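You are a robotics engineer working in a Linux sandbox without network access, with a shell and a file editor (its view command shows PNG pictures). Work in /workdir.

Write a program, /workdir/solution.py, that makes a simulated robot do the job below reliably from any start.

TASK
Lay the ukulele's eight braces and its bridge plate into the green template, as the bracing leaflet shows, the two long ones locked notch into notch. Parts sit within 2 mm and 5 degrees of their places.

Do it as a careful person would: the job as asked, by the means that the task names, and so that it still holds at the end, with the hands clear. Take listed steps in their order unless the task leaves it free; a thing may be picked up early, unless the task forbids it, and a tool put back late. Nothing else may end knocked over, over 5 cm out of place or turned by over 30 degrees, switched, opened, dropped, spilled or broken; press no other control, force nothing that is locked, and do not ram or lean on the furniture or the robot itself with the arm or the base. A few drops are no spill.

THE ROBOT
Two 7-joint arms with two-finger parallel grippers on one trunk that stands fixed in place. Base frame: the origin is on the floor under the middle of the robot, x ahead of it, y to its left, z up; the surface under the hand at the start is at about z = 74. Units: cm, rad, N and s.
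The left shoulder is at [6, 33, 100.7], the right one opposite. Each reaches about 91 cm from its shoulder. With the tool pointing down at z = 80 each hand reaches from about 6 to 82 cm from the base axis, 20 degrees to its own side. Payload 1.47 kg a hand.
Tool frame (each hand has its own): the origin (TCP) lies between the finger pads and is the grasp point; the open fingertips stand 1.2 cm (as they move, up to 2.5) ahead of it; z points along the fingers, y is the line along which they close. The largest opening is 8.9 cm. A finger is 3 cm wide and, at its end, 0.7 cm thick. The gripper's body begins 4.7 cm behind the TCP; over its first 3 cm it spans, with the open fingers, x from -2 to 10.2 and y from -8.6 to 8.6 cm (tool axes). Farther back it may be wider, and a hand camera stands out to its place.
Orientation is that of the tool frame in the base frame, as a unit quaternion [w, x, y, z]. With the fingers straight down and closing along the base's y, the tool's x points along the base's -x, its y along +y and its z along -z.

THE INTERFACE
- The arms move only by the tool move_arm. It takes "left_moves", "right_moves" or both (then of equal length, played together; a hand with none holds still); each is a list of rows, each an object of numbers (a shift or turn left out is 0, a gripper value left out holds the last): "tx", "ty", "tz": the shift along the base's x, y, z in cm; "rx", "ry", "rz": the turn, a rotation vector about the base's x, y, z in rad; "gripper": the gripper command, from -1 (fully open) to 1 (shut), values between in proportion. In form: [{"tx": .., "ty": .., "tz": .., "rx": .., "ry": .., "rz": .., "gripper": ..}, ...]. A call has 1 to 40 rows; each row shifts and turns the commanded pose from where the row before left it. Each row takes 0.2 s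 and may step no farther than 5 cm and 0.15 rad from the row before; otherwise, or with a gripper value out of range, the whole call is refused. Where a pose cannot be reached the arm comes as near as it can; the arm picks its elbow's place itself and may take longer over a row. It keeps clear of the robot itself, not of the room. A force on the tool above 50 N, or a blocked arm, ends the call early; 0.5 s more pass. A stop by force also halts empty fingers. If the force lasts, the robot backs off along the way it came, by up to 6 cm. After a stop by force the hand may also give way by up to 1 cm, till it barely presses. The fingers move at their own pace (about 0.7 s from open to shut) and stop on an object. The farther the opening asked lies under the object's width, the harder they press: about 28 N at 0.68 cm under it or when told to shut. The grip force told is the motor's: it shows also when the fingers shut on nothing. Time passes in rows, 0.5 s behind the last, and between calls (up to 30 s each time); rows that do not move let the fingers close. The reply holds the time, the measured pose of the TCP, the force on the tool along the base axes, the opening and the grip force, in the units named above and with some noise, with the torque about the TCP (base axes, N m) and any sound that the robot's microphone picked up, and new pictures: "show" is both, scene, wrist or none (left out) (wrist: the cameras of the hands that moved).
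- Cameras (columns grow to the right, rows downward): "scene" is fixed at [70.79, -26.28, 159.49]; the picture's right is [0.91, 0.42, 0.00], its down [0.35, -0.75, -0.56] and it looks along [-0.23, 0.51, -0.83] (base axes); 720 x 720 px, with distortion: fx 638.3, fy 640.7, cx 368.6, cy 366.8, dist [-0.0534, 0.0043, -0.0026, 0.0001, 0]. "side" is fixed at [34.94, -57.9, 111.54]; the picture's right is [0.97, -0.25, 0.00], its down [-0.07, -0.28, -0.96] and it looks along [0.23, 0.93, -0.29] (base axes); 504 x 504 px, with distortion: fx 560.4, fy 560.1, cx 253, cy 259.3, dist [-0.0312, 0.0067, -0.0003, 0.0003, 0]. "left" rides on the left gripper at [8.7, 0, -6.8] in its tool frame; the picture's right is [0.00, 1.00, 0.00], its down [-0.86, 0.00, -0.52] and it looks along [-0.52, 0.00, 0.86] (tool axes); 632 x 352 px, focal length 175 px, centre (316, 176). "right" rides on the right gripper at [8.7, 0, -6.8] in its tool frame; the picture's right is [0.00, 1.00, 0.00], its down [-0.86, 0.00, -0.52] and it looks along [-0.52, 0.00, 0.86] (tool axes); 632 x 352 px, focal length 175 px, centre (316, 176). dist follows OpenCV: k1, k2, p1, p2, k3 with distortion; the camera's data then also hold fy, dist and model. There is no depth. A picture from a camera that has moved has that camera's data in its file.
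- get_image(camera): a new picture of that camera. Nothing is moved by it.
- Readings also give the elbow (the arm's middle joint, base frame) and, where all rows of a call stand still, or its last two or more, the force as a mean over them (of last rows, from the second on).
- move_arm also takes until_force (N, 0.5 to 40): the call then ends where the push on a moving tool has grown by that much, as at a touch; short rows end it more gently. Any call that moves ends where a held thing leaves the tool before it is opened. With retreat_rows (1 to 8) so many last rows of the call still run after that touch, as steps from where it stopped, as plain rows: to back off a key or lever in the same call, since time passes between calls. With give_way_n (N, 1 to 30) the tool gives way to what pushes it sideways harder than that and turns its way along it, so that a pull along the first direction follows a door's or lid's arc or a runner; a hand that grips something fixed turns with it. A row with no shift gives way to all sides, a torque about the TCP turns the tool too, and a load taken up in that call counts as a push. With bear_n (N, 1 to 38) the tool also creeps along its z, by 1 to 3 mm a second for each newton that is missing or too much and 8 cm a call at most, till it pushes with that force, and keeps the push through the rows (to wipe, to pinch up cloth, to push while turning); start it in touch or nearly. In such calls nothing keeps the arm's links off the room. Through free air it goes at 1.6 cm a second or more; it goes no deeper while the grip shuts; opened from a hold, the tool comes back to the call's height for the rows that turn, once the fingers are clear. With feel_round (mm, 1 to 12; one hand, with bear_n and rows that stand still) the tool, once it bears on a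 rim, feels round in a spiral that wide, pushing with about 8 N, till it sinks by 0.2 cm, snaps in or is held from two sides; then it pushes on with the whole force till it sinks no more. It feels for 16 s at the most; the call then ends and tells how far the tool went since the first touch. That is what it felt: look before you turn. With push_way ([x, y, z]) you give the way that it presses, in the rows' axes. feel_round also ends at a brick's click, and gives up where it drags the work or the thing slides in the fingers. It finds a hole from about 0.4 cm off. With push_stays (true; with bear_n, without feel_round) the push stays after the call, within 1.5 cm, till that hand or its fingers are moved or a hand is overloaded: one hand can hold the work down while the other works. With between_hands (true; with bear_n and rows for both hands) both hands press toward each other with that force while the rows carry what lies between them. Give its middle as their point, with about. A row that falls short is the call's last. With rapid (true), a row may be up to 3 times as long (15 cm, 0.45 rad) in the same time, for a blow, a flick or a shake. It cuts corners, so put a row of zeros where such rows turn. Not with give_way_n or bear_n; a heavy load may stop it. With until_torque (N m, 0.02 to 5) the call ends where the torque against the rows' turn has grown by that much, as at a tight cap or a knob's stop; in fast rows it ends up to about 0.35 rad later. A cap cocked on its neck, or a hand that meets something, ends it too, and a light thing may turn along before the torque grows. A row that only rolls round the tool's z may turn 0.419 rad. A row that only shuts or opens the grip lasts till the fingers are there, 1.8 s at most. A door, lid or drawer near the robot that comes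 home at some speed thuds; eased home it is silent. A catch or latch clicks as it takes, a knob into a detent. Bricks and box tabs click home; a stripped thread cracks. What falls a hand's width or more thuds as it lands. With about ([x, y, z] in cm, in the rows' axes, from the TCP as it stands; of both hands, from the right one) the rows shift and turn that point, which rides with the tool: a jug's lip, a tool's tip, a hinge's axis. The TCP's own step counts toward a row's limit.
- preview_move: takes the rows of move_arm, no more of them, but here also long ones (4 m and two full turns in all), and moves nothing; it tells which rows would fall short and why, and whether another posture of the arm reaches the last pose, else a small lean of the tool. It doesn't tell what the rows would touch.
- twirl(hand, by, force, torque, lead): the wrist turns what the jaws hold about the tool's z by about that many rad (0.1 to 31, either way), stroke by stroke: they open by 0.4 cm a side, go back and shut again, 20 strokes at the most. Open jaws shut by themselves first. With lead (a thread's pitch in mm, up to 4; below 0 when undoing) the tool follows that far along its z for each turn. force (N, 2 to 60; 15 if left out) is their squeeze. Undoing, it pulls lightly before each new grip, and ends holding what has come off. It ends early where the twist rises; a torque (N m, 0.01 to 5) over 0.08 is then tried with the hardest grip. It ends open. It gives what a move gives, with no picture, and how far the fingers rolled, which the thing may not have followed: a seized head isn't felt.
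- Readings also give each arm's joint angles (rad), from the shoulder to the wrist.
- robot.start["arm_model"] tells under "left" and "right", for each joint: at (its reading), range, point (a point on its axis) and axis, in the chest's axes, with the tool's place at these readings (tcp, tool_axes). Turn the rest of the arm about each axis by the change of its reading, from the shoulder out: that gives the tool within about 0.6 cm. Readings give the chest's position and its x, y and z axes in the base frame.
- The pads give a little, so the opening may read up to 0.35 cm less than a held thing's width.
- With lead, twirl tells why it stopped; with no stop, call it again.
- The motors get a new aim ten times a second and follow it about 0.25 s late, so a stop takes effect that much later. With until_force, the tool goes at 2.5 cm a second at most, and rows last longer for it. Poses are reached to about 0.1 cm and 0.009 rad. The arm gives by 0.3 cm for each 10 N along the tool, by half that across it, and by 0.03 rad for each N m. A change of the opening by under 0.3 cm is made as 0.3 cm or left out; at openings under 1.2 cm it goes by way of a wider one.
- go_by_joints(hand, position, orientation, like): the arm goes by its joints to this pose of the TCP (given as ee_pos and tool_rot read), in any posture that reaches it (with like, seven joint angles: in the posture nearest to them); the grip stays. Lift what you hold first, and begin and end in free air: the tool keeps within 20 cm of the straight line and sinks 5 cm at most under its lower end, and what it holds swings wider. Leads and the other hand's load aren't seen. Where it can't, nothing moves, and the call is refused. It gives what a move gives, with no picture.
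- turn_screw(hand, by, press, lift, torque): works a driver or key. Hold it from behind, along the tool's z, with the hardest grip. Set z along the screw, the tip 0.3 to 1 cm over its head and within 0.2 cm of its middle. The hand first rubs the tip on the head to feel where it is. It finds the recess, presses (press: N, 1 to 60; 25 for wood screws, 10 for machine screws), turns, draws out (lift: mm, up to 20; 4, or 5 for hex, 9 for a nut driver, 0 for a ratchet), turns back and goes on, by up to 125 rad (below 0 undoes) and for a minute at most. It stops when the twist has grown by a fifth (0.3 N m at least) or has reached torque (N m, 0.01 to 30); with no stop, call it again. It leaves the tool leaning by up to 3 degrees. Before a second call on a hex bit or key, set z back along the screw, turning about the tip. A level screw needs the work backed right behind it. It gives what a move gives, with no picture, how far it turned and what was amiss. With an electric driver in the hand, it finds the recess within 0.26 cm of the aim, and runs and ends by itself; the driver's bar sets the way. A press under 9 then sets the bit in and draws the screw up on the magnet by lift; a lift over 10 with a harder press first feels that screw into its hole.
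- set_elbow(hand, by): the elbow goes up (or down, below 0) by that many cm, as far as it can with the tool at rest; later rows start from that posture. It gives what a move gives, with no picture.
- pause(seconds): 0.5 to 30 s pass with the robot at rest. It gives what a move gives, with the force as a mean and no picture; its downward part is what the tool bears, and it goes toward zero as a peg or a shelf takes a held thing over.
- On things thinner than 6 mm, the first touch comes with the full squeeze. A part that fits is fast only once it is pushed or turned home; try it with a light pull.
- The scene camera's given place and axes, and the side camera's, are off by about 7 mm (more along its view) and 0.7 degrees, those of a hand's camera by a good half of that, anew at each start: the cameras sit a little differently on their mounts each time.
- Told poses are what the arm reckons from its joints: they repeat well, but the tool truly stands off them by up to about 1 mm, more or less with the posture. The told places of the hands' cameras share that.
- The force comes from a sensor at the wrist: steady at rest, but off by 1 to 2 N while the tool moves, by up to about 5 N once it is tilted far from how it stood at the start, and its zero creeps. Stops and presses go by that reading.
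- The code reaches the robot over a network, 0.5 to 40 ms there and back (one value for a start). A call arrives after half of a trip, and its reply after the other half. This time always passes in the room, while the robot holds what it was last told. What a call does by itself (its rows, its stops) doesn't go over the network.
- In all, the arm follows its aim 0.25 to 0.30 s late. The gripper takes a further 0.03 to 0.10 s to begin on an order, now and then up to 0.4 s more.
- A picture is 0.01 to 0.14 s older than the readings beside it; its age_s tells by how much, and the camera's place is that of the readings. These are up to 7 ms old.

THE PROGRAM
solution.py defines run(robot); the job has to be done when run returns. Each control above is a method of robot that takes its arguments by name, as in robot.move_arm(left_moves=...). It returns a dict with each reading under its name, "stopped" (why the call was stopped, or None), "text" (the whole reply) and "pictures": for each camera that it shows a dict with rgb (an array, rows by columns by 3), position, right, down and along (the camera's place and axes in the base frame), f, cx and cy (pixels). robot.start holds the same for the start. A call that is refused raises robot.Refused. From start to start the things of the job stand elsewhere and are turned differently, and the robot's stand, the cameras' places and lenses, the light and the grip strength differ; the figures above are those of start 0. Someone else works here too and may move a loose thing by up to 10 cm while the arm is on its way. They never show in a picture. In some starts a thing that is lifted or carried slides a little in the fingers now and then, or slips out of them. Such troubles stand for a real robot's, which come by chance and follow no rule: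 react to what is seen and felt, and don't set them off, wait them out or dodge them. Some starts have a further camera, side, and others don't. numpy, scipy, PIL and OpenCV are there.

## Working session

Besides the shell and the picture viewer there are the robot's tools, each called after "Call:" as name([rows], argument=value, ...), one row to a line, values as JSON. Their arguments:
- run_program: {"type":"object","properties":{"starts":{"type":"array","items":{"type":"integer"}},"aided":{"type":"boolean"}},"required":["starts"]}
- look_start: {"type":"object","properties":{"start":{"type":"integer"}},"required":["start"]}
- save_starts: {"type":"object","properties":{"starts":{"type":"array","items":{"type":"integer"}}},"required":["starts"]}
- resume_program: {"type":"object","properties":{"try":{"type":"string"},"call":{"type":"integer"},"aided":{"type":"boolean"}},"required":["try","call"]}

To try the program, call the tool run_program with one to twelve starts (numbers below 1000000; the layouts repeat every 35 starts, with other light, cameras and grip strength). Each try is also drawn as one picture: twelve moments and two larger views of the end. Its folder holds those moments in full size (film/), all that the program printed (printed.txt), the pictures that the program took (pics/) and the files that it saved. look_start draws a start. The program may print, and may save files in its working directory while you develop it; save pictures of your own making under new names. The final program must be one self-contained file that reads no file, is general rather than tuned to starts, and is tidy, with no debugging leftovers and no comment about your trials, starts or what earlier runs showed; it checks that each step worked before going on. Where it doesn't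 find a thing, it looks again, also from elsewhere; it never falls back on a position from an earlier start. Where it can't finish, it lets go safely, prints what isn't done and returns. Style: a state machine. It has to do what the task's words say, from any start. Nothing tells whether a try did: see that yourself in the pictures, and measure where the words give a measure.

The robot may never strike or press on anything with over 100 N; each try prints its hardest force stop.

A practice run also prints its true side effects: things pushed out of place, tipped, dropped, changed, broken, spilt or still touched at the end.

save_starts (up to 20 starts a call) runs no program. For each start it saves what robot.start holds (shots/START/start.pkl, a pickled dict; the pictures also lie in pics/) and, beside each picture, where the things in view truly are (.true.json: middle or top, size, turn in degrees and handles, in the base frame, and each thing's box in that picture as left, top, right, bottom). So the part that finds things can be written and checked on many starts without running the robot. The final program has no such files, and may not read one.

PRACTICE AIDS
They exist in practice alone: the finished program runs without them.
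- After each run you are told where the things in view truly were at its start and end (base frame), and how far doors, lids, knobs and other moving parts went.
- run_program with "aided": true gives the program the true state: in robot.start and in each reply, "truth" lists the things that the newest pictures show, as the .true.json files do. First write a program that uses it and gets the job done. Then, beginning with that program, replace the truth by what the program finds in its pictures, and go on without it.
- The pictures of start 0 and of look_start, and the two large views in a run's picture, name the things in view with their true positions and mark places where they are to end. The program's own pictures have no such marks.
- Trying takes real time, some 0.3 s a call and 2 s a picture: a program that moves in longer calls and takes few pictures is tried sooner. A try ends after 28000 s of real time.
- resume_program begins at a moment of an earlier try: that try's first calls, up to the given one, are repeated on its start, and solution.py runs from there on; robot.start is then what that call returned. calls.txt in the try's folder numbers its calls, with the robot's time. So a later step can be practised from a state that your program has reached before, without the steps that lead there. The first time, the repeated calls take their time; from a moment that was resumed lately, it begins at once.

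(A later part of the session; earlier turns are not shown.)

```bash
cd /workdir; cat src/f_room.py src/g_plan.py
```

```text
# ---------------------------------------------------------------- the room

LEAFLET = (12.4, 21.0, 26.5)   # how far its top leans back, half its width, its height


def find_leaflet(views, template, z):
    """The middle of the leaflet's foot, by the contrast along its white border; None if unseen."""
    back, half, height = LEAFLET
    rise = np.array([back, 0.0, height]) / np.hypot(back, height)
    border = [(np.array([0.0, y, 0.0]), rise, np.array([-1.0, 0, 0])) for y in np.linspace(1 - half, half - 1, 8)]
    for side, s in product((np.array([0.0, -1, 0]), np.array([0.0, 1, 0])), np.linspace(0.7, 12.0, 8)):
        border.append((s * rise + half * side, -side, side))
    whites = [np.log(view.rgb.min(-1) + 6) for view in views]
    colourful = [np.log(view.rgb.max(-1) + 6) - white for view, white in zip(views, whites)]

    def search(feet, yaws, gap):
        marks = np.vstack([[p + gap * inward, p + gap * outward, p + 1.2 * outward] for p, inward, outward in border])
        places, best = feet.points.reshape(-1, 1, 3), (0.05, None)
        for yaw in yaws:
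            total = weight = 0.0
            for view, white, colour in zip(views, whites, colourful):
                pixels = view.project(places + marks @ about_z(yaw).T)
                shape = (len(places), len(border), 3)
                seen = view.sees(pixels).reshape(shape).all(-1)
                grey = sample(colour, pixels).reshape(shape).max(-1) < 0.2
                values = sample(white, pixels).reshape(shape)
                total = total + np.clip(values[..., 0] - values[..., 1:].max(-1), -0.3, 0.3) * seen * grey
                weight = weight + seen
            foot, right, left = (total / np.maximum(weight, 1)).reshape(-1, 3, 8).mean(2).T
            score = (foot + right + left + np.minimum(right, left)) / 4
            if score.max() > best[0]:
                best = (score.max(), Frame(places[score.argmax(), 0], about_z(yaw)))
        return best[1]

    x, y, _ = template.origin
    rough = search(Plan(x + 12, x + 22, y - 20, y + 15, z, 0.4), rad(np.arange(-4, 4.1, 2)), 0.5)
    if rough is None:
        return None
    x, y, _ = rough.origin
    return search(Plan(x - 1, x + 1, y - 1, y + 1, z, 0.1), rough.yaw + rad(np.arange(-2, 2.1, 0.5)), 0.2) or rough


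def find_wall(view, template, z):
    """The y at which the grey table ends at the wall; None if the view does not show it."""
    x, y, _ = template.origin
    plan = Plan(x - 25, x + 25, y + 20, y + 50, z, 0.25)
    colours, seen = plan.paint([view])
    rows = np.flatnonzero(seen.mean(1) > 0.7)
    warm = np.array([np.percentile(sum(hues(colours[row][seen[row]])), 20) for row in rows])
    steps = [np.median(warm[i:i + 12]) + warm[i] - np.median(warm[i - 12:i]) - warm[i - 1]
             for i in range(12, len(warm) - 5)]
    if not steps or max(steps) < 0.1:
        return None
    return float(plan.place([0, rows[12 + int(np.argmax(steps))]])[1])


@dataclass
class Room:
    """The fixed things round the job."""
    template: Frame
    wall: float                # y of the table's edge at the wall on the left
    leaflet: Frame

    @property
    def table(self):
        return self.template.origin[2] - TEMPLATE_OVER_TABLE

    def table_mask(self, view):
        """1 where a view shows the table, and not the hand, the board, the leaflet or the walls."""
        u0, u1, v0, v1, radius = BOARD
        ring = np.array([unit(a) for a in rad(np.arange(0, 360, 15) + 0.01)])
        ring = ring * (radius + 0.1) + np.where(ring > 0, [u1 - radius, v1 - radius], [u0 + radius, v0 + radius])
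        board = np.vstack([flat(ring, z - TEMPLATE_OVER_TABLE) for z in (0.0, BOARD_OVER_TABLE)])
        back, half, height = LEAFLET
        leaflet = np.array([(x, y, z) for x, z in ((-0.3, 0), (back, height + 0.5), (back + 8, 0))
                            for y in (-half - 0.4, half + 0.4)])
        table = np.array([(x, y, self.table) for x in (22.0, 96.0) for y in (self.wall - 90, self.wall - 0.2)])
        hidden = view.covered(self.template.out(board)) | view.covered(self.leaflet.out(leaflet))
        return view.clear * view.covered(table) * (1 - hidden)

    def clearance(self, points, things):
        """The least distance of the points from the board, the wall, the leaflet and the things."""
        beside, over = outside_board(self.template, points), points[..., 2] - self.table
        x, y, z = np.moveaxis(self.leaflet.into(points), -1, 0)
        back, half, height = LEAFLET
        face = (z * back - x * height) / np.hypot(back, height)
        gaps = [np.maximum(beside, over - BOARD_OVER_TABLE),
                np.maximum(beside + 0.6, over - TEMPLATE_OVER_TABLE),
                self.wall + 0.35 - points[..., 1],
                np.maximum(np.maximum(face, np.abs(y) - half), z - height) - 0.4]
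        return float(min(gap.min() for gap in gaps + [thing.distance(points) for thing in things]))


# ---------------------------------------------------------------- choosing grasps

def block(xs, ys, zs):
    return np.array(list(product(xs, ys, zs)), float)


def finger_points(opening):
    """The fingertips, in the tool frame."""
    tip, half = tip_ahead(opening), opening / 2
    return block(np.linspace(-1.5, 1.5, 7), (-half - 0.7, -half, half, half + 0.7), (tip, tip - 0.6))


@lru_cache(None)
def hand_points(opening):
    """The surface of the hand with its camera, in the tool frame."""
    tip, half = tip_ahead(opening), opening / 2
    across, widest = np.linspace(-1.5, 1.5, 5), 5.1 + 0.8 * half
    pieces = [finger_points(opening)]
    for y, z in ((half + 1.3, tip - 1.2), (half + 1.3, tip - 2.4), (half + 1.7, tip - 3.8),
                 ((half + 1.7 + widest) / 2, tip - 5.0), (widest, tip - 6.2), (widest, tip - 7.5)):
        pieces.append(block(across, (-y, y), (z,)))
    pieces.append(block((-2.2, 2.2), (-5.3, 0, 5.3), (-4.7, -8.0)))
    pieces.append(block((-5.7,), (-2.5, 2.5), (-7.5, -13.0)))
    pieces.append(block((7.0, 10.6), (-2.3, 2.3), (-5.0, -9.0)))
    pieces += [flat(np.array([5.6 * unit(a) for a in rad(np.arange(0, 360, 30))]), z) for z in (-13.0, -19.0, -26.0)]
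    return np.vstack(pieces)


@dataclass
class Grasp:
    hand: str
    p: np.ndarray
    yaw: float
    tilt: tuple
    opening: float
    direct: bool = False       # whether the part can go from it straight into its slot

    @property
    def frame(self):
        return Frame(self.p, attitude(self.yaw, self.tilt))

    @property
    def pose(self):
        return self.p, self.yaw, self.tilt

    def lookout(self, room, part):
        """A pose short of the grasp, with the camera as nearly over the part's end as there is room for."""
        ahead = self.frame.axes[:, 0] * [1, 1, 0]
        ahead /= np.linalg.norm(ahead)
        p = self.backed_off(LOOK_FROM)
        short = (self.frame.axes @ CAMERA_ON_TOOL + p) @ ahead + 0.5 - (part.points() @ ahead).max()
        for share in (1.0, 0.6, 0.3):
            there = replace(self, p=p - share * max(short, 0.0) * ahead)
            if in_reach(self.hand, *there.pose) and there.clearance(room, []) > min(1.0, self.clearance(room, [])):
                return there
        return replace(self, p=p)

    def backed_off(self, by):
        return self.p - by * self.frame.axes[:, 2]

    def reachable(self):
        return all(in_reach(self.hand, self.backed_off(by), self.yaw, self.tilt) for by in (0.0, LOOK_FROM))

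    def clearance(self, room, things):
        return room.clearance(self.frame.out(hand_points(round(self.opening, 1))), things)

    def carried(self, source, target):
        """The same hold on a part that has gone from one level frame to another."""
        return replace(self, p=target.out(source.into(self.p)), yaw=self.yaw + target.yaw - source.yaw)


LOOK_FROM = 4.5                # how far back along its fingers the hand looks before it grasps


def plumb_grasp(part, hand, flip, along, gap, aside=0.0, higher=0.0):
    """Straight down across the part, with a gap on either side."""
    opening = part.kind.width + 2 * gap
    p = part.frame.out(np.array([along, aside, part.kind.grip_height + higher + tip_ahead(opening)]))
    return Grasp(hand, p, part.frame.yaw + flip * np.pi, (0.0, 0.0), opening)


def leaning_grasp(part, hand, yaw, tilt, along, gap, lowest):
    """The fingers round the part at a lean, their lowest corner that high over its underside.

    None where too little of the part comes between them."""
    axes, points, opening = attitude(yaw, tilt), part.points(), part.kind.width + 2 * gap
    shares = np.linspace(0, 1, 6)[:, None, None]
    points = (points + shares * (flat(points[:, :2], part.frame.origin[2]) - points)).reshape(-1, 3)
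    corner = np.array([-np.clip(4 * axes[2, 0], -1.2, 1.2), 0.0, tip_ahead(opening)])
    p = part.frame.out(np.array([along, 0.0, 0.3])) - axes @ corner
    for _ in range(3):
        short = part.frame.origin[2] + lowest - (finger_points(opening) @ axes[2]).min() - p[2]
        p = p + UP * short
        q = (points - p) @ axes
        q = q[(np.abs(q[:, 0]) < 1.6) & (q[:, 2] < tip_ahead(opening) + 0.1)]
        if len(q) < 4:
            return None
        opening = max(np.ptp(q[:, 1]), part.kind.width) + 2 * gap
        p = p + axes[:, 1] * (q[:, 1].max() + q[:, 1].min()) / 2
    p[2] = part.frame.origin[2] + lowest - (finger_points(opening) @ axes[2]).min()
    q = (points - p) @ axes
    deep = q[(np.abs(q[:, 0]) < 1.4) & (q[:, 2] < tip_ahead(opening) - min(0.3, part.kind.height / 2))]
    sides = part.frame.into(deep @ axes.T + p)[:, 1]
    if len(deep) < 4 or np.ptp(sides) < 0.9 * part.kind.width:
        return None
    return Grasp(hand, p, yaw, tilt, float(opening))


def places_along(kind):
    """Where along a part it may be held, the best first."""
    limit = 0.3 if kind in (PLATE, FINGER) else kind.length / 2 - kind.scallop + 0.3 + (kind is NECK)
    places = [s for s in np.arange(-7.0, 7.1, 0.5) if abs(s) <= limit]
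    return sorted((s for s in places if not (kind.notch and abs(s - NOTCH_AT) < 1.0)), key=abs)


def seat_of(room, slot):
    return room.template.then(Frame.level((slot.u, slot.v), -SLOT_DEPTH, slot.angle))


def seating(room, part, grasp, slot, laid):
    """The level frame in which the left hand, holding the part so, can lay it into the slot."""
    seat, best = seat_of(room, slot), None
    for frame in [seat] + [seat.nudged(np.array([0, 0, 0, 0, 0, np.pi]))] * (not part.kind.handed):
        there = grasp.carried(part.frame, frame)
        points = there.frame.out(hand_points(round(part.kind.width + 2 * RELEASE_GAP, 1)))
        twist = abs(wrap(there.yaw - heading("left", there.p) - WRIST_MIDDLE))
        if there.reachable() and all(other.distance(points).min() > 0.3 for other in laid):
            best = min(best or (np.inf, None), (twist, frame), key=lambda entry: entry[0])


RELEASE_GAP = 0.35


def direct_grasp(room, part, slot, things, laid):
    """A plumb grasp by the left hand that also suits the slot."""
    if not part.upright:
        return None
    spare = max(0.0, part.kind.height - part.kind.grip_height - 0.55)
    options = []
    for (gap, need, cost), along, flip in product(((0.6, 0.35, 0), (0.4, 0.25, 3), (0.27, 0.14, 6)),
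                                                  places_along(part.kind), (0, 1)):
        for aside, higher in ((0, 0), (0, spare), (0.1, spare), (-0.1, spare)):
            options.append((cost + abs(along) + 3 * higher + 10 * abs(aside), gap, need, along, flip, aside, higher))
    others = [thing for thing in things if thing.kind is not REST or part.kind is not PLATE]
    for _, gap, need, along, flip, aside, higher in sorted(options):
        grasp = plumb_grasp(part, "left", flip, along, gap, aside, higher)
        if grasp.reachable() and grasp.clearance(room, others) > need and seating(room, part, grasp, slot, laid):
            return replace(grasp, direct=True)
    return None


def any_grasp(room, part, things):
    """The least leaning grasp, by either hand, that will do to move the part somewhere better."""
    options = []
    lows = (0.15, -0.45) if part.frame.origin[2] > room.table + 0.4 else (0.15, 0.45)
    for roll, pitch, turned in product(range(-30, 31, 5), range(-48, 49, 8), range(-30, 31, 10)):
        for gap, need, cost in ((0.5, 0.3, 0), (0.28, 0.12, 12)):
            options.append((abs(roll) + 0.4 * abs(pitch) + 0.7 * abs(turned) + cost, roll, pitch, turned, gap, need))
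    for _, roll, pitch, turned, gap, need in sorted(options):
        for hand, flip in product(("right", "left"), (0, 1)):
            yaw, tilt = part.frame.yaw + flip * np.pi + rad(turned), (rad(roll), rad(pitch))
            axes = attitude(yaw, tilt)
            for along in places_along(part.kind):
                rough = Grasp(hand, part.frame.out(np.array([along, 0.0, 0.8])) - 2.5 * axes[:, 2], yaw, tilt, 1.2)
                if along % 1 or not in_reach(hand, rough.p, yaw, tilt, 1.5) or rough.clearance(room, []) < -1.5:
                    continue
                for lowest in lows:
                    grasp = leaning_grasp(part, hand, yaw, tilt, along, gap, lowest)
                    others = [thing for thing in things if thing.kind is not REST or lowest < 0]
                    if grasp and grasp.reachable() and grasp.clearance(room, others) > need:
                        return grasp
    return None


def clear_route(room, arm, goal, load):
    """Poses by which the hand and its load get to the goal pose, clear of the room on the way."""
    points = hand_points(round(arm.opening, 1))
    if load is not None:
        points = np.vstack([points, load.points()[::5]])
    start = (arm.aim, arm.yaw, arm.tilt)
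    goal = (goal[0], wound(arm.hand, goal[0], goal[1]), np.array(goal[2], float))
    lowest = min((points @ attitude(*pose[1:])[2]).min() for pose in (start, goal))
    height = max(goal[0][2], room.template.origin[2] + CARRY_OVER_TEMPLATE + (load is None) - lowest)
    start = (at(start[0], max(start[0][2], height)), *start[1:])
    end = (at(goal[0], height), *goal[1:])
    hub = at(room.template.out(np.array(HUB[arm.hand])), height)
    routes = [[end], [(start[0], *end[1:]), end], [(end[0], *start[1:]), end],
              [(hub, *start[1:]), (hub, *end[1:]), end]]

    def clearance(route):
        least = np.inf
        for a, b in zip([start] + route, route):
            for t in np.linspace(0, 1, 2 + int(np.linalg.norm(b[0] - a[0]) / 2 + abs(b[1] - a[1]) / 0.1)):
                p, yaw, tilt = (u + t * (v - u) for u, v in zip(a, b))
                least = min(least, room.clearance(p + points @ attitude(yaw, tilt).T, []),
                            9 if in_reach(arm.hand, p, yaw, tilt, 1.0) else 0.3)
        return least

    enough = min(1.5, clearance([start]), room.clearance(end[0] + points @ attitude(*end[1:]).T, [])) - 0.1
    return [start] + max(routes, key=lambda route: min(clearance(route), enough)) + [goal]


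CARRY_OVER_TEMPLATE = 2.0
HUB = {"left": (-10.0, 0.0, 0.0), "right": (-12.0, -28.0, 0.0)}


def parking_place(room, part, held, hand, slot, things, laid):
    """Where on the open table the hand can put the part down for a direct grasp."""
    spots = [room.template.out(np.array([u, v, -TEMPLATE_OVER_TABLE]))
             for u in np.arange(-32.0, -3.0, 3.0) for v in np.arange(-35.0, 22.0, 3.0)]
    options = [(np.linalg.norm(spot - part.frame.origin) + 6 * abs(angle), tuple(spot), angle)
               for spot in spots for angle in rad(np.arange(-180, 180, 30))]
    for _, spot, angle in sorted(options):
        there = Part(part.kind, Frame.level(spot, room.table, part.frame.yaw + angle))
        tool = there.frame.then(held.frame.inverse())
        grasp = Grasp(hand, *pose_of(tool), part.kind.width + 1.5)
        if grasp.reachable() and room.clearance(there.points(), things) > 2.5 and grasp.clearance(room, things) > 1.5:
            if in_reach("left", there.middle + 3 * UP, np.pi, slack=-3.0) and direct_grasp(room, there, slot, things, laid):
                return there
    return None
```

```bash
cd /workdir; cat src/h_job.py src/dev_log.py
```

```text
# ---------------------------------------------------------------- the job

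TABLE_GUESS = 74.0
KINDS = (LOWER, NECK, TRANSVERSE, PLATE, LONG_TONE, SHORT_TONE, FINGER)     # UPPER has LOWER's outline

# Places of the camera, from the template's middle: x, y, z, and the hand's yaw and pitch in degrees.
LEFT_SURVEY = ((2, -17, 24, -225, 20), (-18, -10, 22, -90, 15), (-18, 16, 22, -90, 15), (0, 26, 22, -90, 20))
RIGHT_SURVEY = ((14, -30, 21, -160, 20), (-10, -28, 22, -90, 20))


class GiveUp(Exception):
    """The job cannot be finished."""


class Job:
    """A state machine: each state is a method that returns the next one."""

    def __init__(self, robot):
        self.robot = robot
        self.left, self.right = Arm(robot, "left"), Arm(robot, "right")
        self.arm = self.left           # the one at work; the other is parked
        self.template = self.room = self.rest = None
        self.loose = []                # parts outside their slots, as last seen
        self.laid = {}                 # slot: part
        self.slot = self.part = self.grasp = None
        self.held = None               # the part in the fingers, in the tool frame
        self.attempts = Counter()

    # ---- helpers

    def count(self, what, limit):
        self.attempts[self.slot, what] += 1
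        if self.attempts[self.slot, what] > limit:
            raise GiveUp(f"could not {what}")

    def others(self):
        """All things but the part in work."""
        things = [part for part in self.loose if part is not self.part] + list(self.laid.values())
        return things + [self.rest] * (self.rest is not None)

    def parking_pose(self, arm):
        x, y, _ = self.template.origin
        return np.array([x - 6, y + 10, 92.0] if arm is self.left else [42.0, -42.0, 95.0]), rad(-90), (0.0, 0.0)

    def use(self, hand):
        arm = self.left if hand == "left" else self.right
        if arm is not self.arm:
            self.travel(self.parking_pose(self.arm))
            self.arm = arm
        return arm

    def travel(self, pose, **options):
        """Goes to a pose through free air, and keeps the elbow from drifting toward the window."""
        arm = self.arm
        route = clear_route(self.room, arm, pose, self.held) if self.room else [(arm.aim, arm.yaw, arm.tilt), pose]
        if arm.askew() and (self.room is None or self.room.clearance(
                Frame(route[0][0], arm.R).out(hand_points(round(arm.opening, 1))), []) > 1.5):
            arm.move(route.pop(0))
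            arm.set_posture(arm.aim, arm.yaw, arm.tilt)
        arrived = arm.move(*route, **options)
        if arm.off_aim() > 0.2:
            arm.resync()
        return arrived

    def look(self, camera, yaw, pitch=0.0):
        """A view from that place of the camera."""
        tilt = (0.0, pitch)
        self.travel((np.array(camera) - attitude(yaw, tilt) @ CAMERA_ON_TOOL, yaw, tilt), rest=1, show="wrist")
        return self.view()

    def view(self):
        if self.arm.hand not in self.arm.reply["pictures"]:
            self.arm.send([{}], show="wrist")
        return View(self.arm)

    def look_over(self, u, v, height, yaw, pitch):
        return self.look(self.template.origin + [u, v, height], rad(yaw), rad(pitch))

    def look_at(self, target, height, aside=np.zeros(2)):
        """A view of a point from above it or beside it, by whichever hand gets there best."""
        camera, options = at(target[:2] + aside, target[2] + height), []
        for hand, yaw, pitch in product(("left", "right"), rad(np.arange(-180, 180, 15)), rad([0, 15, 30, 45])):
            arm, axes = self.left if hand == "left" else self.right, attitude(yaw, (0.0, pitch))
            p = camera - axes @ CAMERA_ON_TOOL
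            x, y, z = (target - camera) @ axes @ turn([0.0, -0.545, 0.0])
            if in_reach(hand, p, yaw, (0.0, pitch)) and 0.1 * z < x < 0.7 * z and abs(y) < 1.3 * z:
                if self.room.clearance(p + hand_points(0.0) @ axes.T, self.loose) > 1.0:
                    cost = 0.3 * abs(wound(hand, p, yaw) - arm.yaw) + abs(x / z - 0.4) + abs(y / z) + pitch
                    options.append((cost + 5 * (arm is not self.arm), hand, yaw, pitch))
        if not options:
            return None
        _, hand, yaw, pitch = min(options)
        self.use(hand)
        return self.look(camera, yaw, pitch)

    def note(self, parts):
        """Takes newly seen parts into the list, in place of what was believed to lie there."""
        for part in parts:
            for old in [old for old in self.loose if overlap(old, part)]:
                if old.notch_known and part.kind.notch:
                    part.kind, part.notch_known = old.kind, True
                    if part.frame.axes[:, 0] @ old.frame.axes[:, 0] < 0:
                        part.frame = part.half_turned().frame
                if old is self.part:
                    self.part = part
                self.loose.remove(old)
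            self.loose.append(part)
            if part.kind is PLATE and part.frame.origin[2] > self.room.table + 0.4:
                self.rest = Part(REST, Frame.level(part.frame.origin, self.room.table, part.frame.yaw))

    def holding(self):
        return abs(self.arm.opening - self.held.kind.width + 0.1) < 0.3

    # ---- states

    def get_ready(self):
        views = [View(arm) for arm in (self.left, self.right)]
        self.template = find_template(views[0], TABLE_GUESS + TEMPLATE_OVER_TABLE)
        if self.template is None:
            raise GiveUp("the template is not to be seen")
        for arm in (self.right, self.left):
            arm.set_posture(*self.parking_pose(arm))
            arm.set_opening(0.0)
        return self.measure_template

    def balance_white(self, views):
        x, y, _ = self.template.origin
        colours, seen = Plan(x - 32, x - 16, y - 35, y + 25, TABLE_GUESS, 0.5).paint(views)
        grey = np.median(colours[seen], 0) / self.arm.white_balance
        self.arm.white_balance = grey.mean() / grey

    def measure_template(self):
        views = [self.look_over(*pose) for pose in ((-6, 5, 19, -45, 0), (6, 5, 19, -135, 0), (3, 0, 21, -180, 25),
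                                                    (6, -6, 19, -225, 0), (-6, -6, 19, -310, 0))]
        self.balance_white(views)
        spot = self.template.out(np.array([-5.5, 0.5, tip_ahead(0.0)]))
        self.arm.move((spot + 6 * UP, rad(-270), (0.0, 0.0)), (spot + 1.5 * UP,))
        if self.arm.move((spot - 1.5 * UP,), step=0.12, until_force=3):
            raise GiveUp("the template was not felt")
        self.template.origin[2] = self.arm.p[2] - tip_ahead(0.0)
        self.arm.shift(12 * UP)
        self.template = calibrate(views, self.template, [1, 1, 1e-3, 1e-5, 1e-5, 0.05])
        if self.template is None:
            raise GiveUp("the template could not be measured")
        table = self.template.origin[2] - TEMPLATE_OVER_TABLE
        around = [self.look_over(*pose) for pose in LEFT_SURVEY]
        wall = find_wall(around[-1], self.template, table)
        leaflet = find_leaflet(views[1:4] + around[:1], self.template, table)
        if wall is None or leaflet is None:
            raise GiveUp("the wall or the leaflet was not seen")
        self.room = Room(self.template, wall, leaflet)
        self.note(find_parts(views + around, self.room, KINDS))
        return self.measure_right_camera

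    def measure_right_camera(self):
        self.use("right")
        views = [self.look_over(*pose) for pose in ((-8, -14, 22, -90, 20), (-6, -16, 20, -135, 25))]
        self.balance_white(views)
        calibrate(views, self.template, [1e-3, 1e-3, 1e-3, 1e-5, 1e-5, 1e-4])
        views += [self.look_over(*pose) for pose in RIGHT_SURVEY]
        self.note([part for part in find_parts(views, self.room, KINDS)
                   if part.middle[1] < self.template.origin[1] - 20])
        return self.next_slot

    def next_slot(self):
        self.slot = next((slot for slot in SLOTS if slot not in self.laid), None)
        self.part = None
        return self.find_part if self.slot else None

    def find_part(self):
        kind = self.slot.kind
        fits = [part for part in self.loose if part.kind is kind or (kind.notch and part.kind.notch and not part.notch_known)]
        if not fits:
            return self.search
        self.part = min(fits, key=lambda part: (not part.notch_known, np.linalg.norm(part.middle - SHOULDER["left"])))
        return self.find_notch if kind.notch and not self.part.notch_known else self.choose_grasp

    def search(self):
        self.count("find the " + self.slot.kind.name, 3)
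        found = []
        for hand, poses in (("left", LEFT_SURVEY[::-1]), ("right", RIGHT_SURVEY)):
            self.use(hand).set_opening(0.0)
            self.note(find_parts([self.look_over(*pose) for pose in poses], self.room, KINDS))
            if any(part.kind.length == self.slot.kind.length for part in self.loose):
                break
        return self.find_part

    def find_notch(self):
        """Tells the two cross braces apart, and which way round they lie."""
        self.count("make out the notch", 8)
        self.arm.set_opening(0.0)
        across = self.part.frame.axes[:2, 1]
        across = across * np.sign(across @ (self.template.origin - self.part.middle)[:2])
        for aside in (11.0, -11.0, -7.0):
            view = self.look_at(self.part.middle, 14.0, aside * across)
            if view is None:
                continue
            part = fit_part([view], self.part, ON_A_LEVEL, (5, 3, 2), [self.room.table_mask(view)])
            top, under = notch_side(view, part, "top"), notch_side(view, part, "under")
            print("notch", round(top, 2), round(under, 2), round(part.certainty(1), 2))
            if part.score > 0.6 and max(abs(top), abs(under)) > 0.25:
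                self.part.kind = LOWER if abs(top) > abs(under) else UPPER
                self.part.frame = (part if max(top, under, key=abs) > 0 else part.half_turned()).frame
                self.part.notch_known = True
                return self.find_part
        return self.lost

    def lost(self):
        """The part is not where it was: looks round that place."""
        self.count("keep track of the " + self.slot.kind.name, 6)
        self.loose.remove(self.part)
        place, self.part = self.part.middle, None
        self.arm.set_opening(0.0)
        view = self.look_at(place, 22.0)
        if view:
            self.note(find_parts([view], self.room, KINDS))
        return self.find_part

    def choose_grasp(self):
        self.count("get a hold on the " + self.slot.kind.name, 12)
        self.grasp = (direct_grasp(self.room, self.part, self.slot, self.others(), self.laid.values())
                      or any_grasp(self.room, self.part, self.others()))
        if self.grasp is None:
            raise GiveUp("no way to take the " + self.part.kind.name)
        return self.approach

    def approach(self):
        grasp = self.grasp
        self.use(grasp.hand)
        self.travel(grasp.lookout(self.room, self.part).pose, opening=grasp.opening, rest=1, show="wrist")
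        view = self.view()
        part = fit_part([view], self.part, ON_A_LEVEL, (8, 5, 3, 2), [self.room.table_mask(view)])
        if part.certainty(1) < 0.55:
            return self.lost
        self.grasp = grasp.carried(self.part.frame, part.frame)
        self.part.frame = part.frame
        return self.take

    def take(self):
        arm, grasp = self.arm, self.grasp
        arm.move((grasp.backed_off(LOOK_FROM), grasp.yaw, grasp.tilt), (grasp.backed_off(2.2),))
        if not arm.move((grasp.p,), step=0.5, until_force=6):
            arm.move((grasp.backed_off(LOOK_FROM),))
            return self.lost
        arm.set_opening(0.0)
        frame = arm.frame.relative(self.part.frame)
        across = frame.axes[:, 1] * np.sign(frame.axes[1, 1])
        squared = turn(np.cross(across, [0, 1, 0]) / np.sinc(np.arccos(min(across[1], 1)) / np.pi))
        middle = frame.into(np.zeros(3)) * [1, 0, 0] + UP * self.part.kind.height / 2
        axes = squared @ frame.axes
        self.held = Part(self.part.kind, Frame(frame.out(middle) * [1, 0, 1] - axes @ middle, axes))
        if self.holding():
            arm.shift(2.0 * UP, step=1.0)
        if not self.holding():
            return self.dropped
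        return self.align if grasp.direct else self.set_aside

    def dropped(self):
        print("dropped", self.arm.opening, self.arm.reply["stopped"])
        self.held = None
        self.arm.set_opening(self.part.kind.width + 1.0)
        self.arm.shift(LOOK_FROM * UP)
        return self.lost

    def set_aside(self):
        arm = self.arm
        there = parking_place(self.room, self.part, self.held, arm.hand, self.slot, self.others(), self.laid.values())
        if there is None:
            raise GiveUp("no room to put the " + self.part.kind.name + " down")
        p, yaw, tilt = pose_of(there.frame.then(self.held.frame.inverse()))
        self.travel((p + 0.9 * UP, yaw, tilt))
        if not self.holding():
            return self.dropped
        arm.move((p - 0.8 * UP,), step=0.15, until_force=3)
        arm.set_opening(self.part.kind.width + 1.2)
        self.part.frame, self.held = there.frame, None
        arm.shift(-LOOK_FROM * arm.R[:, 2])
        return self.choose_grasp

    def align(self):
        self.seat = seating(self.room, self.part, self.grasp, self.slot, self.laid.values())
        over = self.seat.nudged([0, 0, CARRY_OVER_TEMPLATE + SLOT_DEPTH, 0, 0, 0])
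        self.travel(pose_of(over.then(self.held.frame.inverse())), rest=1, show="wrist")
        return self.insert if self.holding() else self.dropped

    def in_slot(self):
        """Where the held part is, from its seat."""
        return self.seat.into(self.arm.frame.then(self.held.frame).origin)

    def slide(self, way, distance):
        """Slides the part along an axis of its slot, bearing down lightly. True if it met a wall."""
        return not self.arm.shift(distance * self.seat.axes[:, way], step=0.08, bear_n=3, push_way=[0, 0, -1], until_force=6)

    def rock(self, roll, pitch, shift, force):
        """Brings the part to that lean, turning it about its underside, and bears down."""
        now = Frame(self.arm.aim, attitude(self.arm.yaw, self.arm.tilt)).then(self.held.frame)
        goal = Frame(now.origin + self.seat.axes @ shift, self.seat.axes @ turn([-roll, pitch, 0.0]))
        self.arm.move(pose_of(goal.then(self.held.frame.inverse())), step=0.1, rest=1, bear_n=force, push_way=[0, 0, -1])

    def insert(self):
        """Sets one lower corner into the slot, slides to the slot's side and end, and lays the part down."""
        arm, kind = self.arm, self.slot.kind
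        roll, pitch = min(0.2, 0.15 / kind.width), min(0.1, 0.45 / kind.length)
        short, aside, height = 0.6, 0.2, 0.9
        if kind is UPPER:
            roll, pitch, short, height = 0.15, -0.025, 0.7, 1.9
        if kind is PLATE:
            pitch, short, aside = 0.0, 0.0, 0.5
        start = self.seat.nudged([-short, -aside, height + 0.4, -roll, pitch, 0])
        arm.move(pose_of(start.then(self.held.frame.inverse())), step=1.5)
        lag = self.in_slot() - self.seat.into(start.origin)
        arm.shift(-self.seat.axes @ lag * [1, 1, 0] - 0.3 * UP)
        self.report("H")
        arm.shift(-(height + 0.3) * UP, step=0.12, until_force=2.5)
        self.report("A")
        self.report("B%d" % self.slide(1, aside + 0.6))
        if kind is not UPPER:
            self.rock(0.0, pitch, np.array([0.0, -0.04 * (kind is not PLATE), 0.0]), 4)
            self.report("C")
        if kind is not PLATE:
            self.report("D%d" % self.slide(0, short + 0.9))
            self.rock(0.0, 0.0, np.array([-0.04, -0.04 * (kind is UPPER), 0.0]), 7)
            self.report("E")
        return self.release

    def report(self, tag):
        q, F = self.in_slot(), self.seat.axes.T @ self.arm.force
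        print(tag, *["%.2f" % v for v in q], "F%.0f,%.0f,%.0f" % tuple(F), end="\n" if tag == "E" or (tag == "C" and self.slot.kind is PLATE) else " | ")

    def release(self):
        self.arm.set_opening(self.slot.kind.width + 2 * RELEASE_GAP)
        self.held = None
        self.arm.shift(LOOK_FROM * UP, step=2.0)
        self.loose.remove(self.part)
        self.laid[self.slot] = Part(self.slot.kind, self.seat)
        return self.next_slot


def run(robot):
    job = Job(robot)
    state = job.get_ready
    try:
        while state:
            state = state()
    except GiveUp as reason:
        print("Not done:", reason)
    job.travel(job.parking_pose(job.arm))


# ---- development only
import pickle as _pk, time as _time
class _Proxy:
    def __init__(s, r):
        s.r = r; s.start = r.start; s.Refused = r.Refused; s.log = [('start', {}, dict(r.start), '')]; s.tag = ''; s.job = None; s.snap = {}
    def __getattr__(s, n):
        f = getattr(s.r, n)
        def g(**k):
            t0 = _time.time()
            try:
                o = f(**k); o['real'] = _time.time() - t0
            except s.Refused as e:
                print('REFUSED', s.tag, n, str(e)[:150]); raise
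            s.log.append((n, k, dict(o), s.tag)); s.snap[len(s.log) - 1] = _snap(s.job)
            if o.get('stopped') and 'until_force' not in k and 'bear_n' not in k: print('STOP', len(s.log) - 1, s.tag, o['stopped'][:110])
            return o
        return g
def _fr(f): return None if f is None else (f.origin.copy(), f.axes.copy())
def _pt(p): return None if p is None else (p.kind.name, _fr(p.frame))
def _snap(j):
    return dict(cam={a.hand: (a.camera_error, a.white_balance) for a in (j.left, j.right)}, template=_fr(j.template),
                room=j.room and (j.room.wall, _fr(j.room.leaflet)), part=_pt(j.part), held=_pt(j.held),
                seat=_fr(getattr(j, 'seat', None)), slot=SLOTS.index(j.slot) if j.slot else None,
                loose=[_pt(p) for p in j.loose], laid={SLOTS.index(k): _pt(p) for k, p in j.laid.items()})
_init = Job.__init__
def _init2(self, robot):
    robot.job = self; _init(self, robot)
Job.__init__ = _init2
def _cmp(what, job, frame):
    k = job.part.kind; c = frame.out(UP * k.height / 2); T = [t for t in job.arm.reply.get('truth', []) if t['name'] == k.name]
    if T:
        t = min(T, key=lambda t: np.linalg.norm(c - t['centre']))
        print(what, k.name[:8], *['%.1f' % v for v in (t['centre'] - c) @ frame.axes], 'yaw%.0f' % np.degrees(wrap(rad(t['yaw']) - frame.yaw, np.pi / 2)), 'tilt', t['tilt'], end='; ' if what == 'SEEN' else '\n')
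def _tagged(name, f):
    def g(self):
        self.robot.tag = name
        part = self.part
        r = f(self)
        if name == 'align' and self.holding(): _cmp('HELD', self, self.arm.frame.then(self.held.frame))
        if name == 'approach' and r == self.take: _cmp('SEEN', self, self.part.frame)
        if name in ('lost', 'search', 'set_aside'): print('>', name, part and part.kind.name)
        return r
    return g
for _n, _f in list(vars(Job).items()):
    if callable(_f) and _f.__code__.co_argcount == 1 and _f.__code__.co_firstlineno >= Job.get_ready.__code__.co_firstlineno and _n != '__init__' and _n != 'get_ready':
        setattr(Job, _n, _tagged(_n, _f))
_run = run
def run(robot):
    p = _Proxy(robot)
    try:
        _run(p)
    finally:
        print('\n' + '.' * 1500)
        _pk.dump(p.log, open('log.pkl', 'wb')); _pk.dump(p.snap, open('snap.pkl', 'wb'))
```

```bash
cd /workdir; cat w/lib.py w/calls.py w/pics.py w/al.py w/p1.py; ls runs w; nproc
```

```text
import sys,time,pickle,glob,os
sys.path.insert(0,'/workdir/w')
exec(''.join(open(f).read() for f in sorted(glob.glob('/workdir/src/[a-k]_*.py')) if not f.endswith('dev_log.py')))
np.set_printoptions(linewidth=200,precision=3,suppress=True)
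class Rb: pass
def load(run):
    log=pickle.load(open(f'/workdir/runs/{run}/log.pkl','rb'))
    r=Rb(); r.start=log[0][2]; return log,{'left':Arm(r,'left'),'right':Arm(r,'right')}
def views(log,arms,tags=None):
    out=[]
    for i,(n,k,o,tag) in enumerate(log):
        for h in o.get('pictures',{}):
            if h in arms and (tags is None or tag in tags):
                arms[h].read(o); v=View(arms[h]); v.tag=tag; v.index=i; v.truth=o.get('truth'); out.append(v)
    return out
def montage(ims,cols,path='/workdir/w/a.png'):
    H=max(i.shape[0] for i in ims);W=max(i.shape[1] for i in ims)
    ims=[np.pad(np.clip(i,0,255).astype(np.uint8),((0,H-i.shape[0]),(0,W-i.shape[1]),(0,0))) for i in ims]
    while len(ims)%cols: ims.append(ims[0]*0)
    cv2.imwrite(path,np.vstack([np.hstack(ims[i:i+cols]) for i in range(0,len(ims),cols)])[:,:,::-1])
KN={k.name:k for k in (LOWER,UPPER,NECK,TRANSVERSE,PLATE,LONG_TONE,SHORT_TONE,FINGER,REST)}
def moment(run,i,_c={}):
    """view, room, and beliefs at call i"""
    if run not in _c: _c.clear(); _c[run]=(load(run),pickle.load(open(f'/workdir/runs/{run}/snap.pkl','rb')))
    (log,A),S=_c[run]; s=S[i]; m=Rb(); pt=lambda p: p and Part(KN[p[0]],Frame(*p[1]))
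    for h,a in A.items(): a.camera_error,a.white_balance=S[max(S)]['cam'][h]; a.read(log[i][2])
    hs=[h for h in log[i][2].get('pictures',{}) if h in A]; m.view=View(A[hs[0]]) if hs else None
    e=S[max(S)]; m.room=Room(Frame(*e['template']),e['room'][0],Frame(*e['room'][1])); m.part,m.held=pt(s['part']),pt(s['held'])
    m.seat=s['seat'] and Frame(*s['seat']); m.slot=None if s['slot'] is None else SLOTS[s['slot']]; m.loose=[pt(p) for p in s['loose']]; m.laid={SLOTS[k]:pt(p) for k,p in s['laid'].items()}; m.reply=log[i][2]; m.log=log
    return m
def shots(run,tag):
    log=pickle.load(open(f'/workdir/runs/{run}/log.pkl','rb')); return [i for i,l in enumerate(log) if l[3]==tag and any(h in l[2].get('pictures',{}) for h in('left','right'))]
def draw(v,parts,k=3,pad=25,gain=1.2):
    im=cv2.resize(np.clip(v.rgb*gain*(.6+.4*v.clear[...,None]),0,255).astype(np.uint8),None,fx=k,fy=k,interpolation=cv2.INTER_CUBIC); Q=[]
    for p,c in zip(parts,[(255,0,0),(0,80,255),(255,0,255)]*9):
        q=outline(v,p,p.kind is not PLATE)[1]; Q.append(q)
        for a in q: cv2.circle(im,tuple(((a+.5)*k).astype(int)),0,c,-1)
    Q=np.vstack(Q); lo=np.clip(Q.min(0)-pad,0,None); hi=Q.max(0)+pad
    return im[int(lo[1]*k):int(hi[1]*k),int(lo[0]*k):int(hi[0]*k)]
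import pickle,sys,numpy as np
log=pickle.load(open(f'/workdir/runs/{sys.argv[1]}/log.pkl','rb'))
for i in range(int(sys.argv[2]),min(len(log),int(sys.argv[3])+1)):
    n,k,o,t=log[i]; h='right' if ('right_moves' in k or k.get('hand')=='right') else 'left'
    rows=k.get(h+'_moves',[]); d=[round(sum(r.get(a,0) for r in rows),2) for a in('tx','ty','tz')]
    print(i,t,n[:2],h[0],o['time'],d,o[h+'_ee_pos'],'o',o[h+'_opening'],'f',o[h+'_ft_force'],*( [np.round(o[h+'_joint angles'],2).tolist()] if len(sys.argv)>4 else []),(o.get('stopped') or '')[24:70])
# usage: pics.py run tag[,tag] [first] [count] [cols]
exec(open('/workdir/w/lib.py').read())
log,A=load(sys.argv[1]); tags=sys.argv[2].split(','); a=int(sys.argv[3]) if len(sys.argv)>3 else 0; n=int(sys.argv[4]) if len(sys.argv)>4 else 6
V=views(log,A,tags)[a:a+n]; ims=[]
for v in V:
    im=np.clip(v.raw*1.2,0,255).astype(np.uint8); cv2.putText(im,f'{v.index} {v.tag}',(5,345),0,.5,(255,0,0)); ims.append(im)
    print(v.index,v.tool.origin,np.degrees(yaw_and_tilt(v.tool.axes)[0]).round(),np.degrees(yaw_and_tilt(v.tool.axes)[1]).round(),log[v.index][2][v.arm.hand+'_elbow'])
montage(ims,int(sys.argv[5]) if len(sys.argv)>5 else 2)
exec(open('/workdir/w/lib.py').read())
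run=sys.argv[1]; ims=[]
for i in shots(run,sys.argv[2] if len(sys.argv)>2 else 'align'):
    m=moment(run,i); n=moment(run,i+1); v=m.view
    p0=replace(m.held,frame=v.tool.then(m.held.frame)); p1=replace(m.held,frame=v.tool.then(n.held.frame))
    im=cv2.resize(np.clip(v.rgb*1.2*(.6+.4*v.clear[...,None]),0,255).astype(np.uint8),None,fx=2,fy=2,interpolation=cv2.INTER_CUBIC)
    for q in outline(v,p1,p1.kind is not PLATE)[1][::2]: cv2.circle(im,tuple(((q+.5)*2).astype(int)),0,(255,0,0),-1)
    for q in v.project(n.seat.out(flat(rim(m.slot.kind.corners(.05),.3)[0],.38))): cv2.circle(im,tuple(((q+.5)*2).astype(int)),0,(0,0,255),-1)
    ims.append(im[:500,480:790])
montage(ims[:8],4)
exec(open('/workdir/w/lib.py').read())
import json
K={k.name:k for k in (LOWER,UPPER,NECK,TRANSVERSE,PLATE,LONG_TONE,SHORT_TONE,FINGER,REST)}
def layout(s):
    th={}
    for f in glob.glob(f'/workdir/shots/{s}/pics/*.true.json'):
        for t in json.load(open(f))['things']:
            if 'centre' in t: th[(t['name'],tuple(t['centre']))]=t
    y=30.7 if s%35 in (7,11,13,21,27,30,32,33) else 25.7
    import cam
    class SV:
        c=cam.start(s)['pictures']['scene']; rgb=c['rgb'].astype(np.float32)
        def project(v,p): return cam.proj(v.c,p)
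        def sees(v,q): return (q>0).all(-1)&(q<719).all(-1)
    m=np.median(SV.rgb[450:600,150:300].reshape(-1,3),0); SV.rgb*=m.mean()/m
    lf=find_leaflet([SV()],Frame.level((62,y),76.26,0),74) or Frame.level((78,24),74,0)
    room=Room(Frame.level((62,y),76.26,0),y+38.4,lf)
    P=[Part(K[t['name']],Frame.level(t['centre'][:2],t['foot_top_z'][0],rad(t['yaw']+90*(t['name']=='bridge plate')))) for t in th.values() if t['name'] in K]
    return room,P
if __name__=='__main__':
  for s in range(35):
    room,P=layout(s); laid=[]; o=''; t0=time.time()
    for slot in SLOTS:
        c=[p for p in P if p.kind is slot.kind]
        if not c: o+=' ?'; continue
        part=c[0]; P=[p for p in P if p is not part]
        g=direct_grasp(room,part,slot,P+laid,laid)
        if g: o+=' .' if g.opening-part.kind.width>1.1 else f' n{(g.opening-part.kind.width)/2:.2f}'
        else:
            g=any_grasp(room,part,P+laid)
            o+=f" {part.kind.name[:3]}:"+(f"{g.hand[0]}{np.degrees(g.tilt[0]):.0f},{np.degrees(g.tilt[1]):.0f},{np.degrees(wrap(g.yaw-part.frame.yaw,np.pi)):.0f},{g.opening-part.kind.width:.1f}".replace('0,0,0,1.0','').replace('0,0,-0,1.0','') if g else f'NONE{part.middle[:2].round(1)}')
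        laid.append(Part(slot.kind,seat_of(room,slot)))
    print(s,room.leaflet.origin[:2].round(0),round(time.time()-t0,1),o,flush=True)
runs:
003_start0
004_start0
005_start0
006_start0
007_start9
008_start9
009_start0
009_start11
009_start18
009_start3
009_start30
009_start4
009_start5
009_start6
010_start0
010_start1
011_start0
011_start1
012_start1
013_start0
013_start10
013_start12
013_start14
013_start22
013_start24
013_start4
013_start7

w:
a.png
a.py
al.py
b.png
ba.pkl
ba.py
c.png
calls.py
cam.py
he.py
lib.py
m0.png
m1.png
m2.png
m3.png
mont.py
p1.py
pics.py
show.py
t1.py
t2.py
t3.py
t4.py
t5.py
t6.py
t7.py
t8.py
t9.py
xbase.py
2
```

View /workdir/start0/pics/000_scene.png

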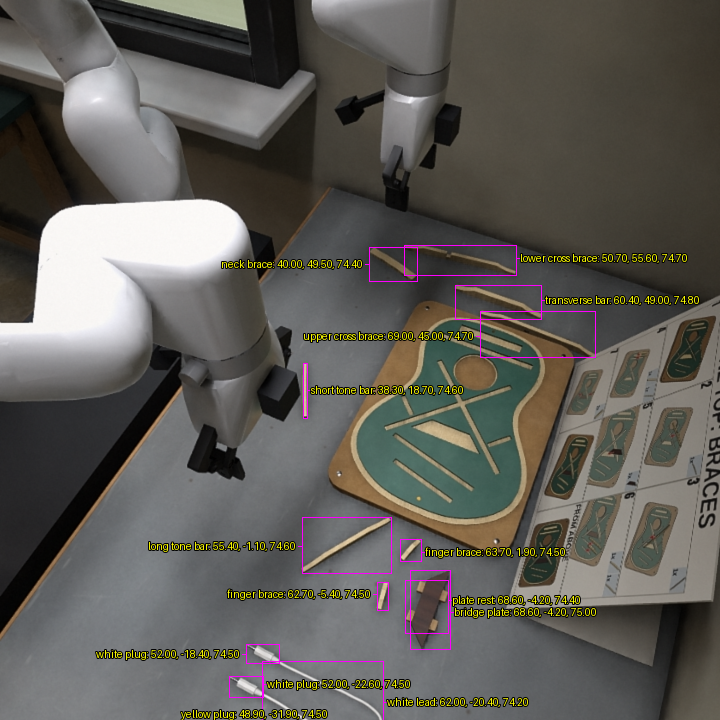

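```bash
cd /workdir; for s in 0 4 7 10 12 14 22 24; do echo == $s; grep -v '^\.\.\.' runs/013_start$s/printed.txt | cut -c1-330 | grep -A1 -E 'HELD (upper|bridge)|dropped|Not done' | grep -v '^--'; done; ls runs/013_start0
```

```text
== 0
SEEN upper cr 0.3 0.2 -0.1 yaw-0 tilt 0; HELD upper cr 0.3 -0.0 -0.0 yaw-0 tilt 0
H -0.69 -0.09 1.97 F-0,1,0 | A -0.66 -0.08 1.40 F-0,0,1 | B1 -0.73 0.11 0.97 F-0,-0,0 | D1 -0.22 0.05 0.66 F-2,-0,1 | E -0.29 0.09 -0.00 F-1,-1,6
SEEN bridge p 0.1 -0.0 -0.0 yaw0 tilt 0; HELD bridge p 0.1 0.0 -0.0 yaw0 tilt 0
H 0.06 -0.46 0.95 F-0,-0,0 | A 0.01 -0.51 0.38 F-0,-0,1 | B1 -0.03 -0.48 0.42 F0,-0,1 | C 0.06 -0.49 0.38 F-1,-0,4
== 4
SEEN upper cr -0.1 0.1 -0.1 yaw0 tilt 0; HELD upper cr -0.0 0.0 0.0 yaw-0 tilt 0
H -0.75 -0.13 2.07 F-1,0,-0 | A -0.79 -0.16 1.43 F-1,-0,1 | B1 -0.76 0.01 1.07 F-1,-0,0 | D1 0.51 0.01 0.94 F-2,-0,1 | E 0.29 -0.02 0.57 F-3,1,5
SEEN bridge p 0.1 0.1 -0.0 yaw-0 tilt 0; HELD bridge p 0.0 0.1 0.1 yaw-0 tilt 0
H -0.04 -0.54 1.01 F1,0,0 | A -0.01 -0.53 0.29 F0,0,0 | B1 -0.02 -0.50 0.31 F1,-1,1 | C 0.08 -0.53 0.34 F-0,0,5
== 7
SEEN upper cr 0.0 0.1 -0.0 yaw0 tilt 0; HELD upper cr -0.0 0.0 0.0 yaw0 tilt 0
H -0.59 -0.19 1.97 F0,0,-0 | A -0.62 -0.15 1.45 F0,0,1 | B1 -0.67 0.06 1.18 F-0,-1,0 | D0 0.47 0.05 0.89 F-4,-2,3 | E 0.41 0.13 0.70 F-4,-2,5
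SEEN bridge p -0.1 0.1 0.0 yaw0 tilt 0; HELD bridge p -0.0 0.0 0.0 yaw-0 tilt 0
H -0.10 -0.49 1.02 F0,-0,-0 | A -0.08 -0.52 0.35 F0,-0,-0 | B1 0.03 -0.36 0.40 F0,0,1 | C 0.04 -0.52 0.36 F-1,-0,5
== 10
SEEN upper cr 0.0 -0.0 -0.1 yaw0 tilt 0; HELD upper cr 0.1 -0.0 -0.1 yaw0 tilt 0
H -0.64 -0.10 1.95 F-0,0,0 | A -0.67 -0.10 1.43 F0,-0,1 | B1 -0.71 0.12 1.04 F0,-0,-0 | D1 0.17 0.05 0.74 F-1,-1,0 | E 0.03 0.08 0.05 F-2,-1,4
SEEN bridge p 0.3 -0.1 -0.1 yaw1 tilt 0; dropped 0.0 None
> lost bridge plate
SEEN bridge p 0.3 -0.1 -0.1 yaw0 tilt 0; dropped 0.43 None
> lost bridge plate
Not done: could not find the bridge plate

== 12
SEEN upper cr -0.2 -0.0 -0.1 yaw0 tilt 0; HELD upper cr -0.0 -0.1 -0.0 yaw0 tilt 1
H -0.75 -0.10 2.00 F-0,-0,0 | A -0.75 -0.08 1.07 F0,-0,1 | B1 -0.75 0.02 1.08 F0,-1,1 | D1 0.51 0.04 0.87 F-1,-1,1 | E 0.28 0.08 0.46 F-2,-2,7
SEEN bridge p 0.0 0.1 -0.0 yaw0 tilt 0; HELD bridge p -0.1 0.0 0.0 yaw-0 tilt 1
H -0.03 -0.51 0.92 F-0,0,0 | A 0.02 -0.58 0.33 F0,-0,0 | B1 0.03 -0.55 0.37 F-0,-1,0 | C 0.05 -0.51 0.38 F-2,-0,4
== 14
SEEN upper cr 0.1 -0.0 -0.1 yaw0 tilt 0; HELD upper cr 0.1 0.0 0.0 yaw0 tilt 0
H -0.77 -0.23 1.99 F-0,-0,-0 | A -0.82 -0.16 1.45 F-0,-0,1 | B1 -0.82 0.07 1.10 F0,-1,0 | D1 0.34 0.04 0.83 F-1,-1,-0 | E 0.12 0.13 0.46 F-2,-1,6
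SEEN bridge p 0.0 0.1 -0.0 yaw1 tilt 0; HELD bridge p 0.0 -0.0 0.0 yaw0 tilt 0
H -0.04 -0.43 0.97 F0,0,-1 | A -0.01 -0.44 0.38 F0,0,-0 | B1 -0.01 -0.41 0.38 F-0,0,1 | C 0.05 -0.47 0.35 F-1,1,3
== 22
SEEN upper cr -0.1 0.0 -0.1 yaw-0 tilt 0; HELD upper cr -0.0 -0.0 -0.0 yaw-0 tilt 0
H -0.64 -0.23 2.03 F-0,-0,-0 | A -0.69 -0.22 1.47 F-0,0,1 | B1 -0.67 0.03 1.07 F0,-1,1 | D1 0.41 -0.02 0.78 F-1,-1,1 | E 0.25 0.03 0.49 F-2,-0,6
SEEN bridge p 0.0 0.1 -0.0 yaw1 tilt 0; HELD bridge p 0.0 -0.0 -0.0 yaw-0 tilt 0
H -0.09 -0.45 1.02 F0,0,-0 | A -0.02 -0.40 0.42 F0,0,0 | B1 0.05 -0.13 0.46 F-0,0,0 | C 0.01 -0.28 0.36 F-1,1,4
== 24
SEEN upper cr 0.0 0.1 -0.0 yaw-0 tilt 0; HELD upper cr 0.0 0.0 -0.0 yaw0 tilt 0
H -0.75 -0.22 2.06 F-0,0,-0 | A -0.77 -0.21 1.50 F0,0,0 | B1 -0.77 0.06 1.02 F0,-1,0 | D1 0.15 0.03 0.77 F-1,-0,0 | E -0.02 0.01 0.16 F-3,-1,4
SEEN bridge p 0.0 0.0 0.0 yaw0 tilt 0; HELD bridge p 0.0 0.0 0.0 yaw0 tilt 0
H 0.09 -0.46 0.93 F-0,0,0 | A 0.07 -0.49 0.37 F0,0,1 | B1 0.06 -0.49 0.38 F1,-0,1 | C 0.10 -0.47 0.40 F-1,-0,4
calls.txt
film
film.png
log.pkl
pics
printed.txt
snap.pkl
solution.py
```

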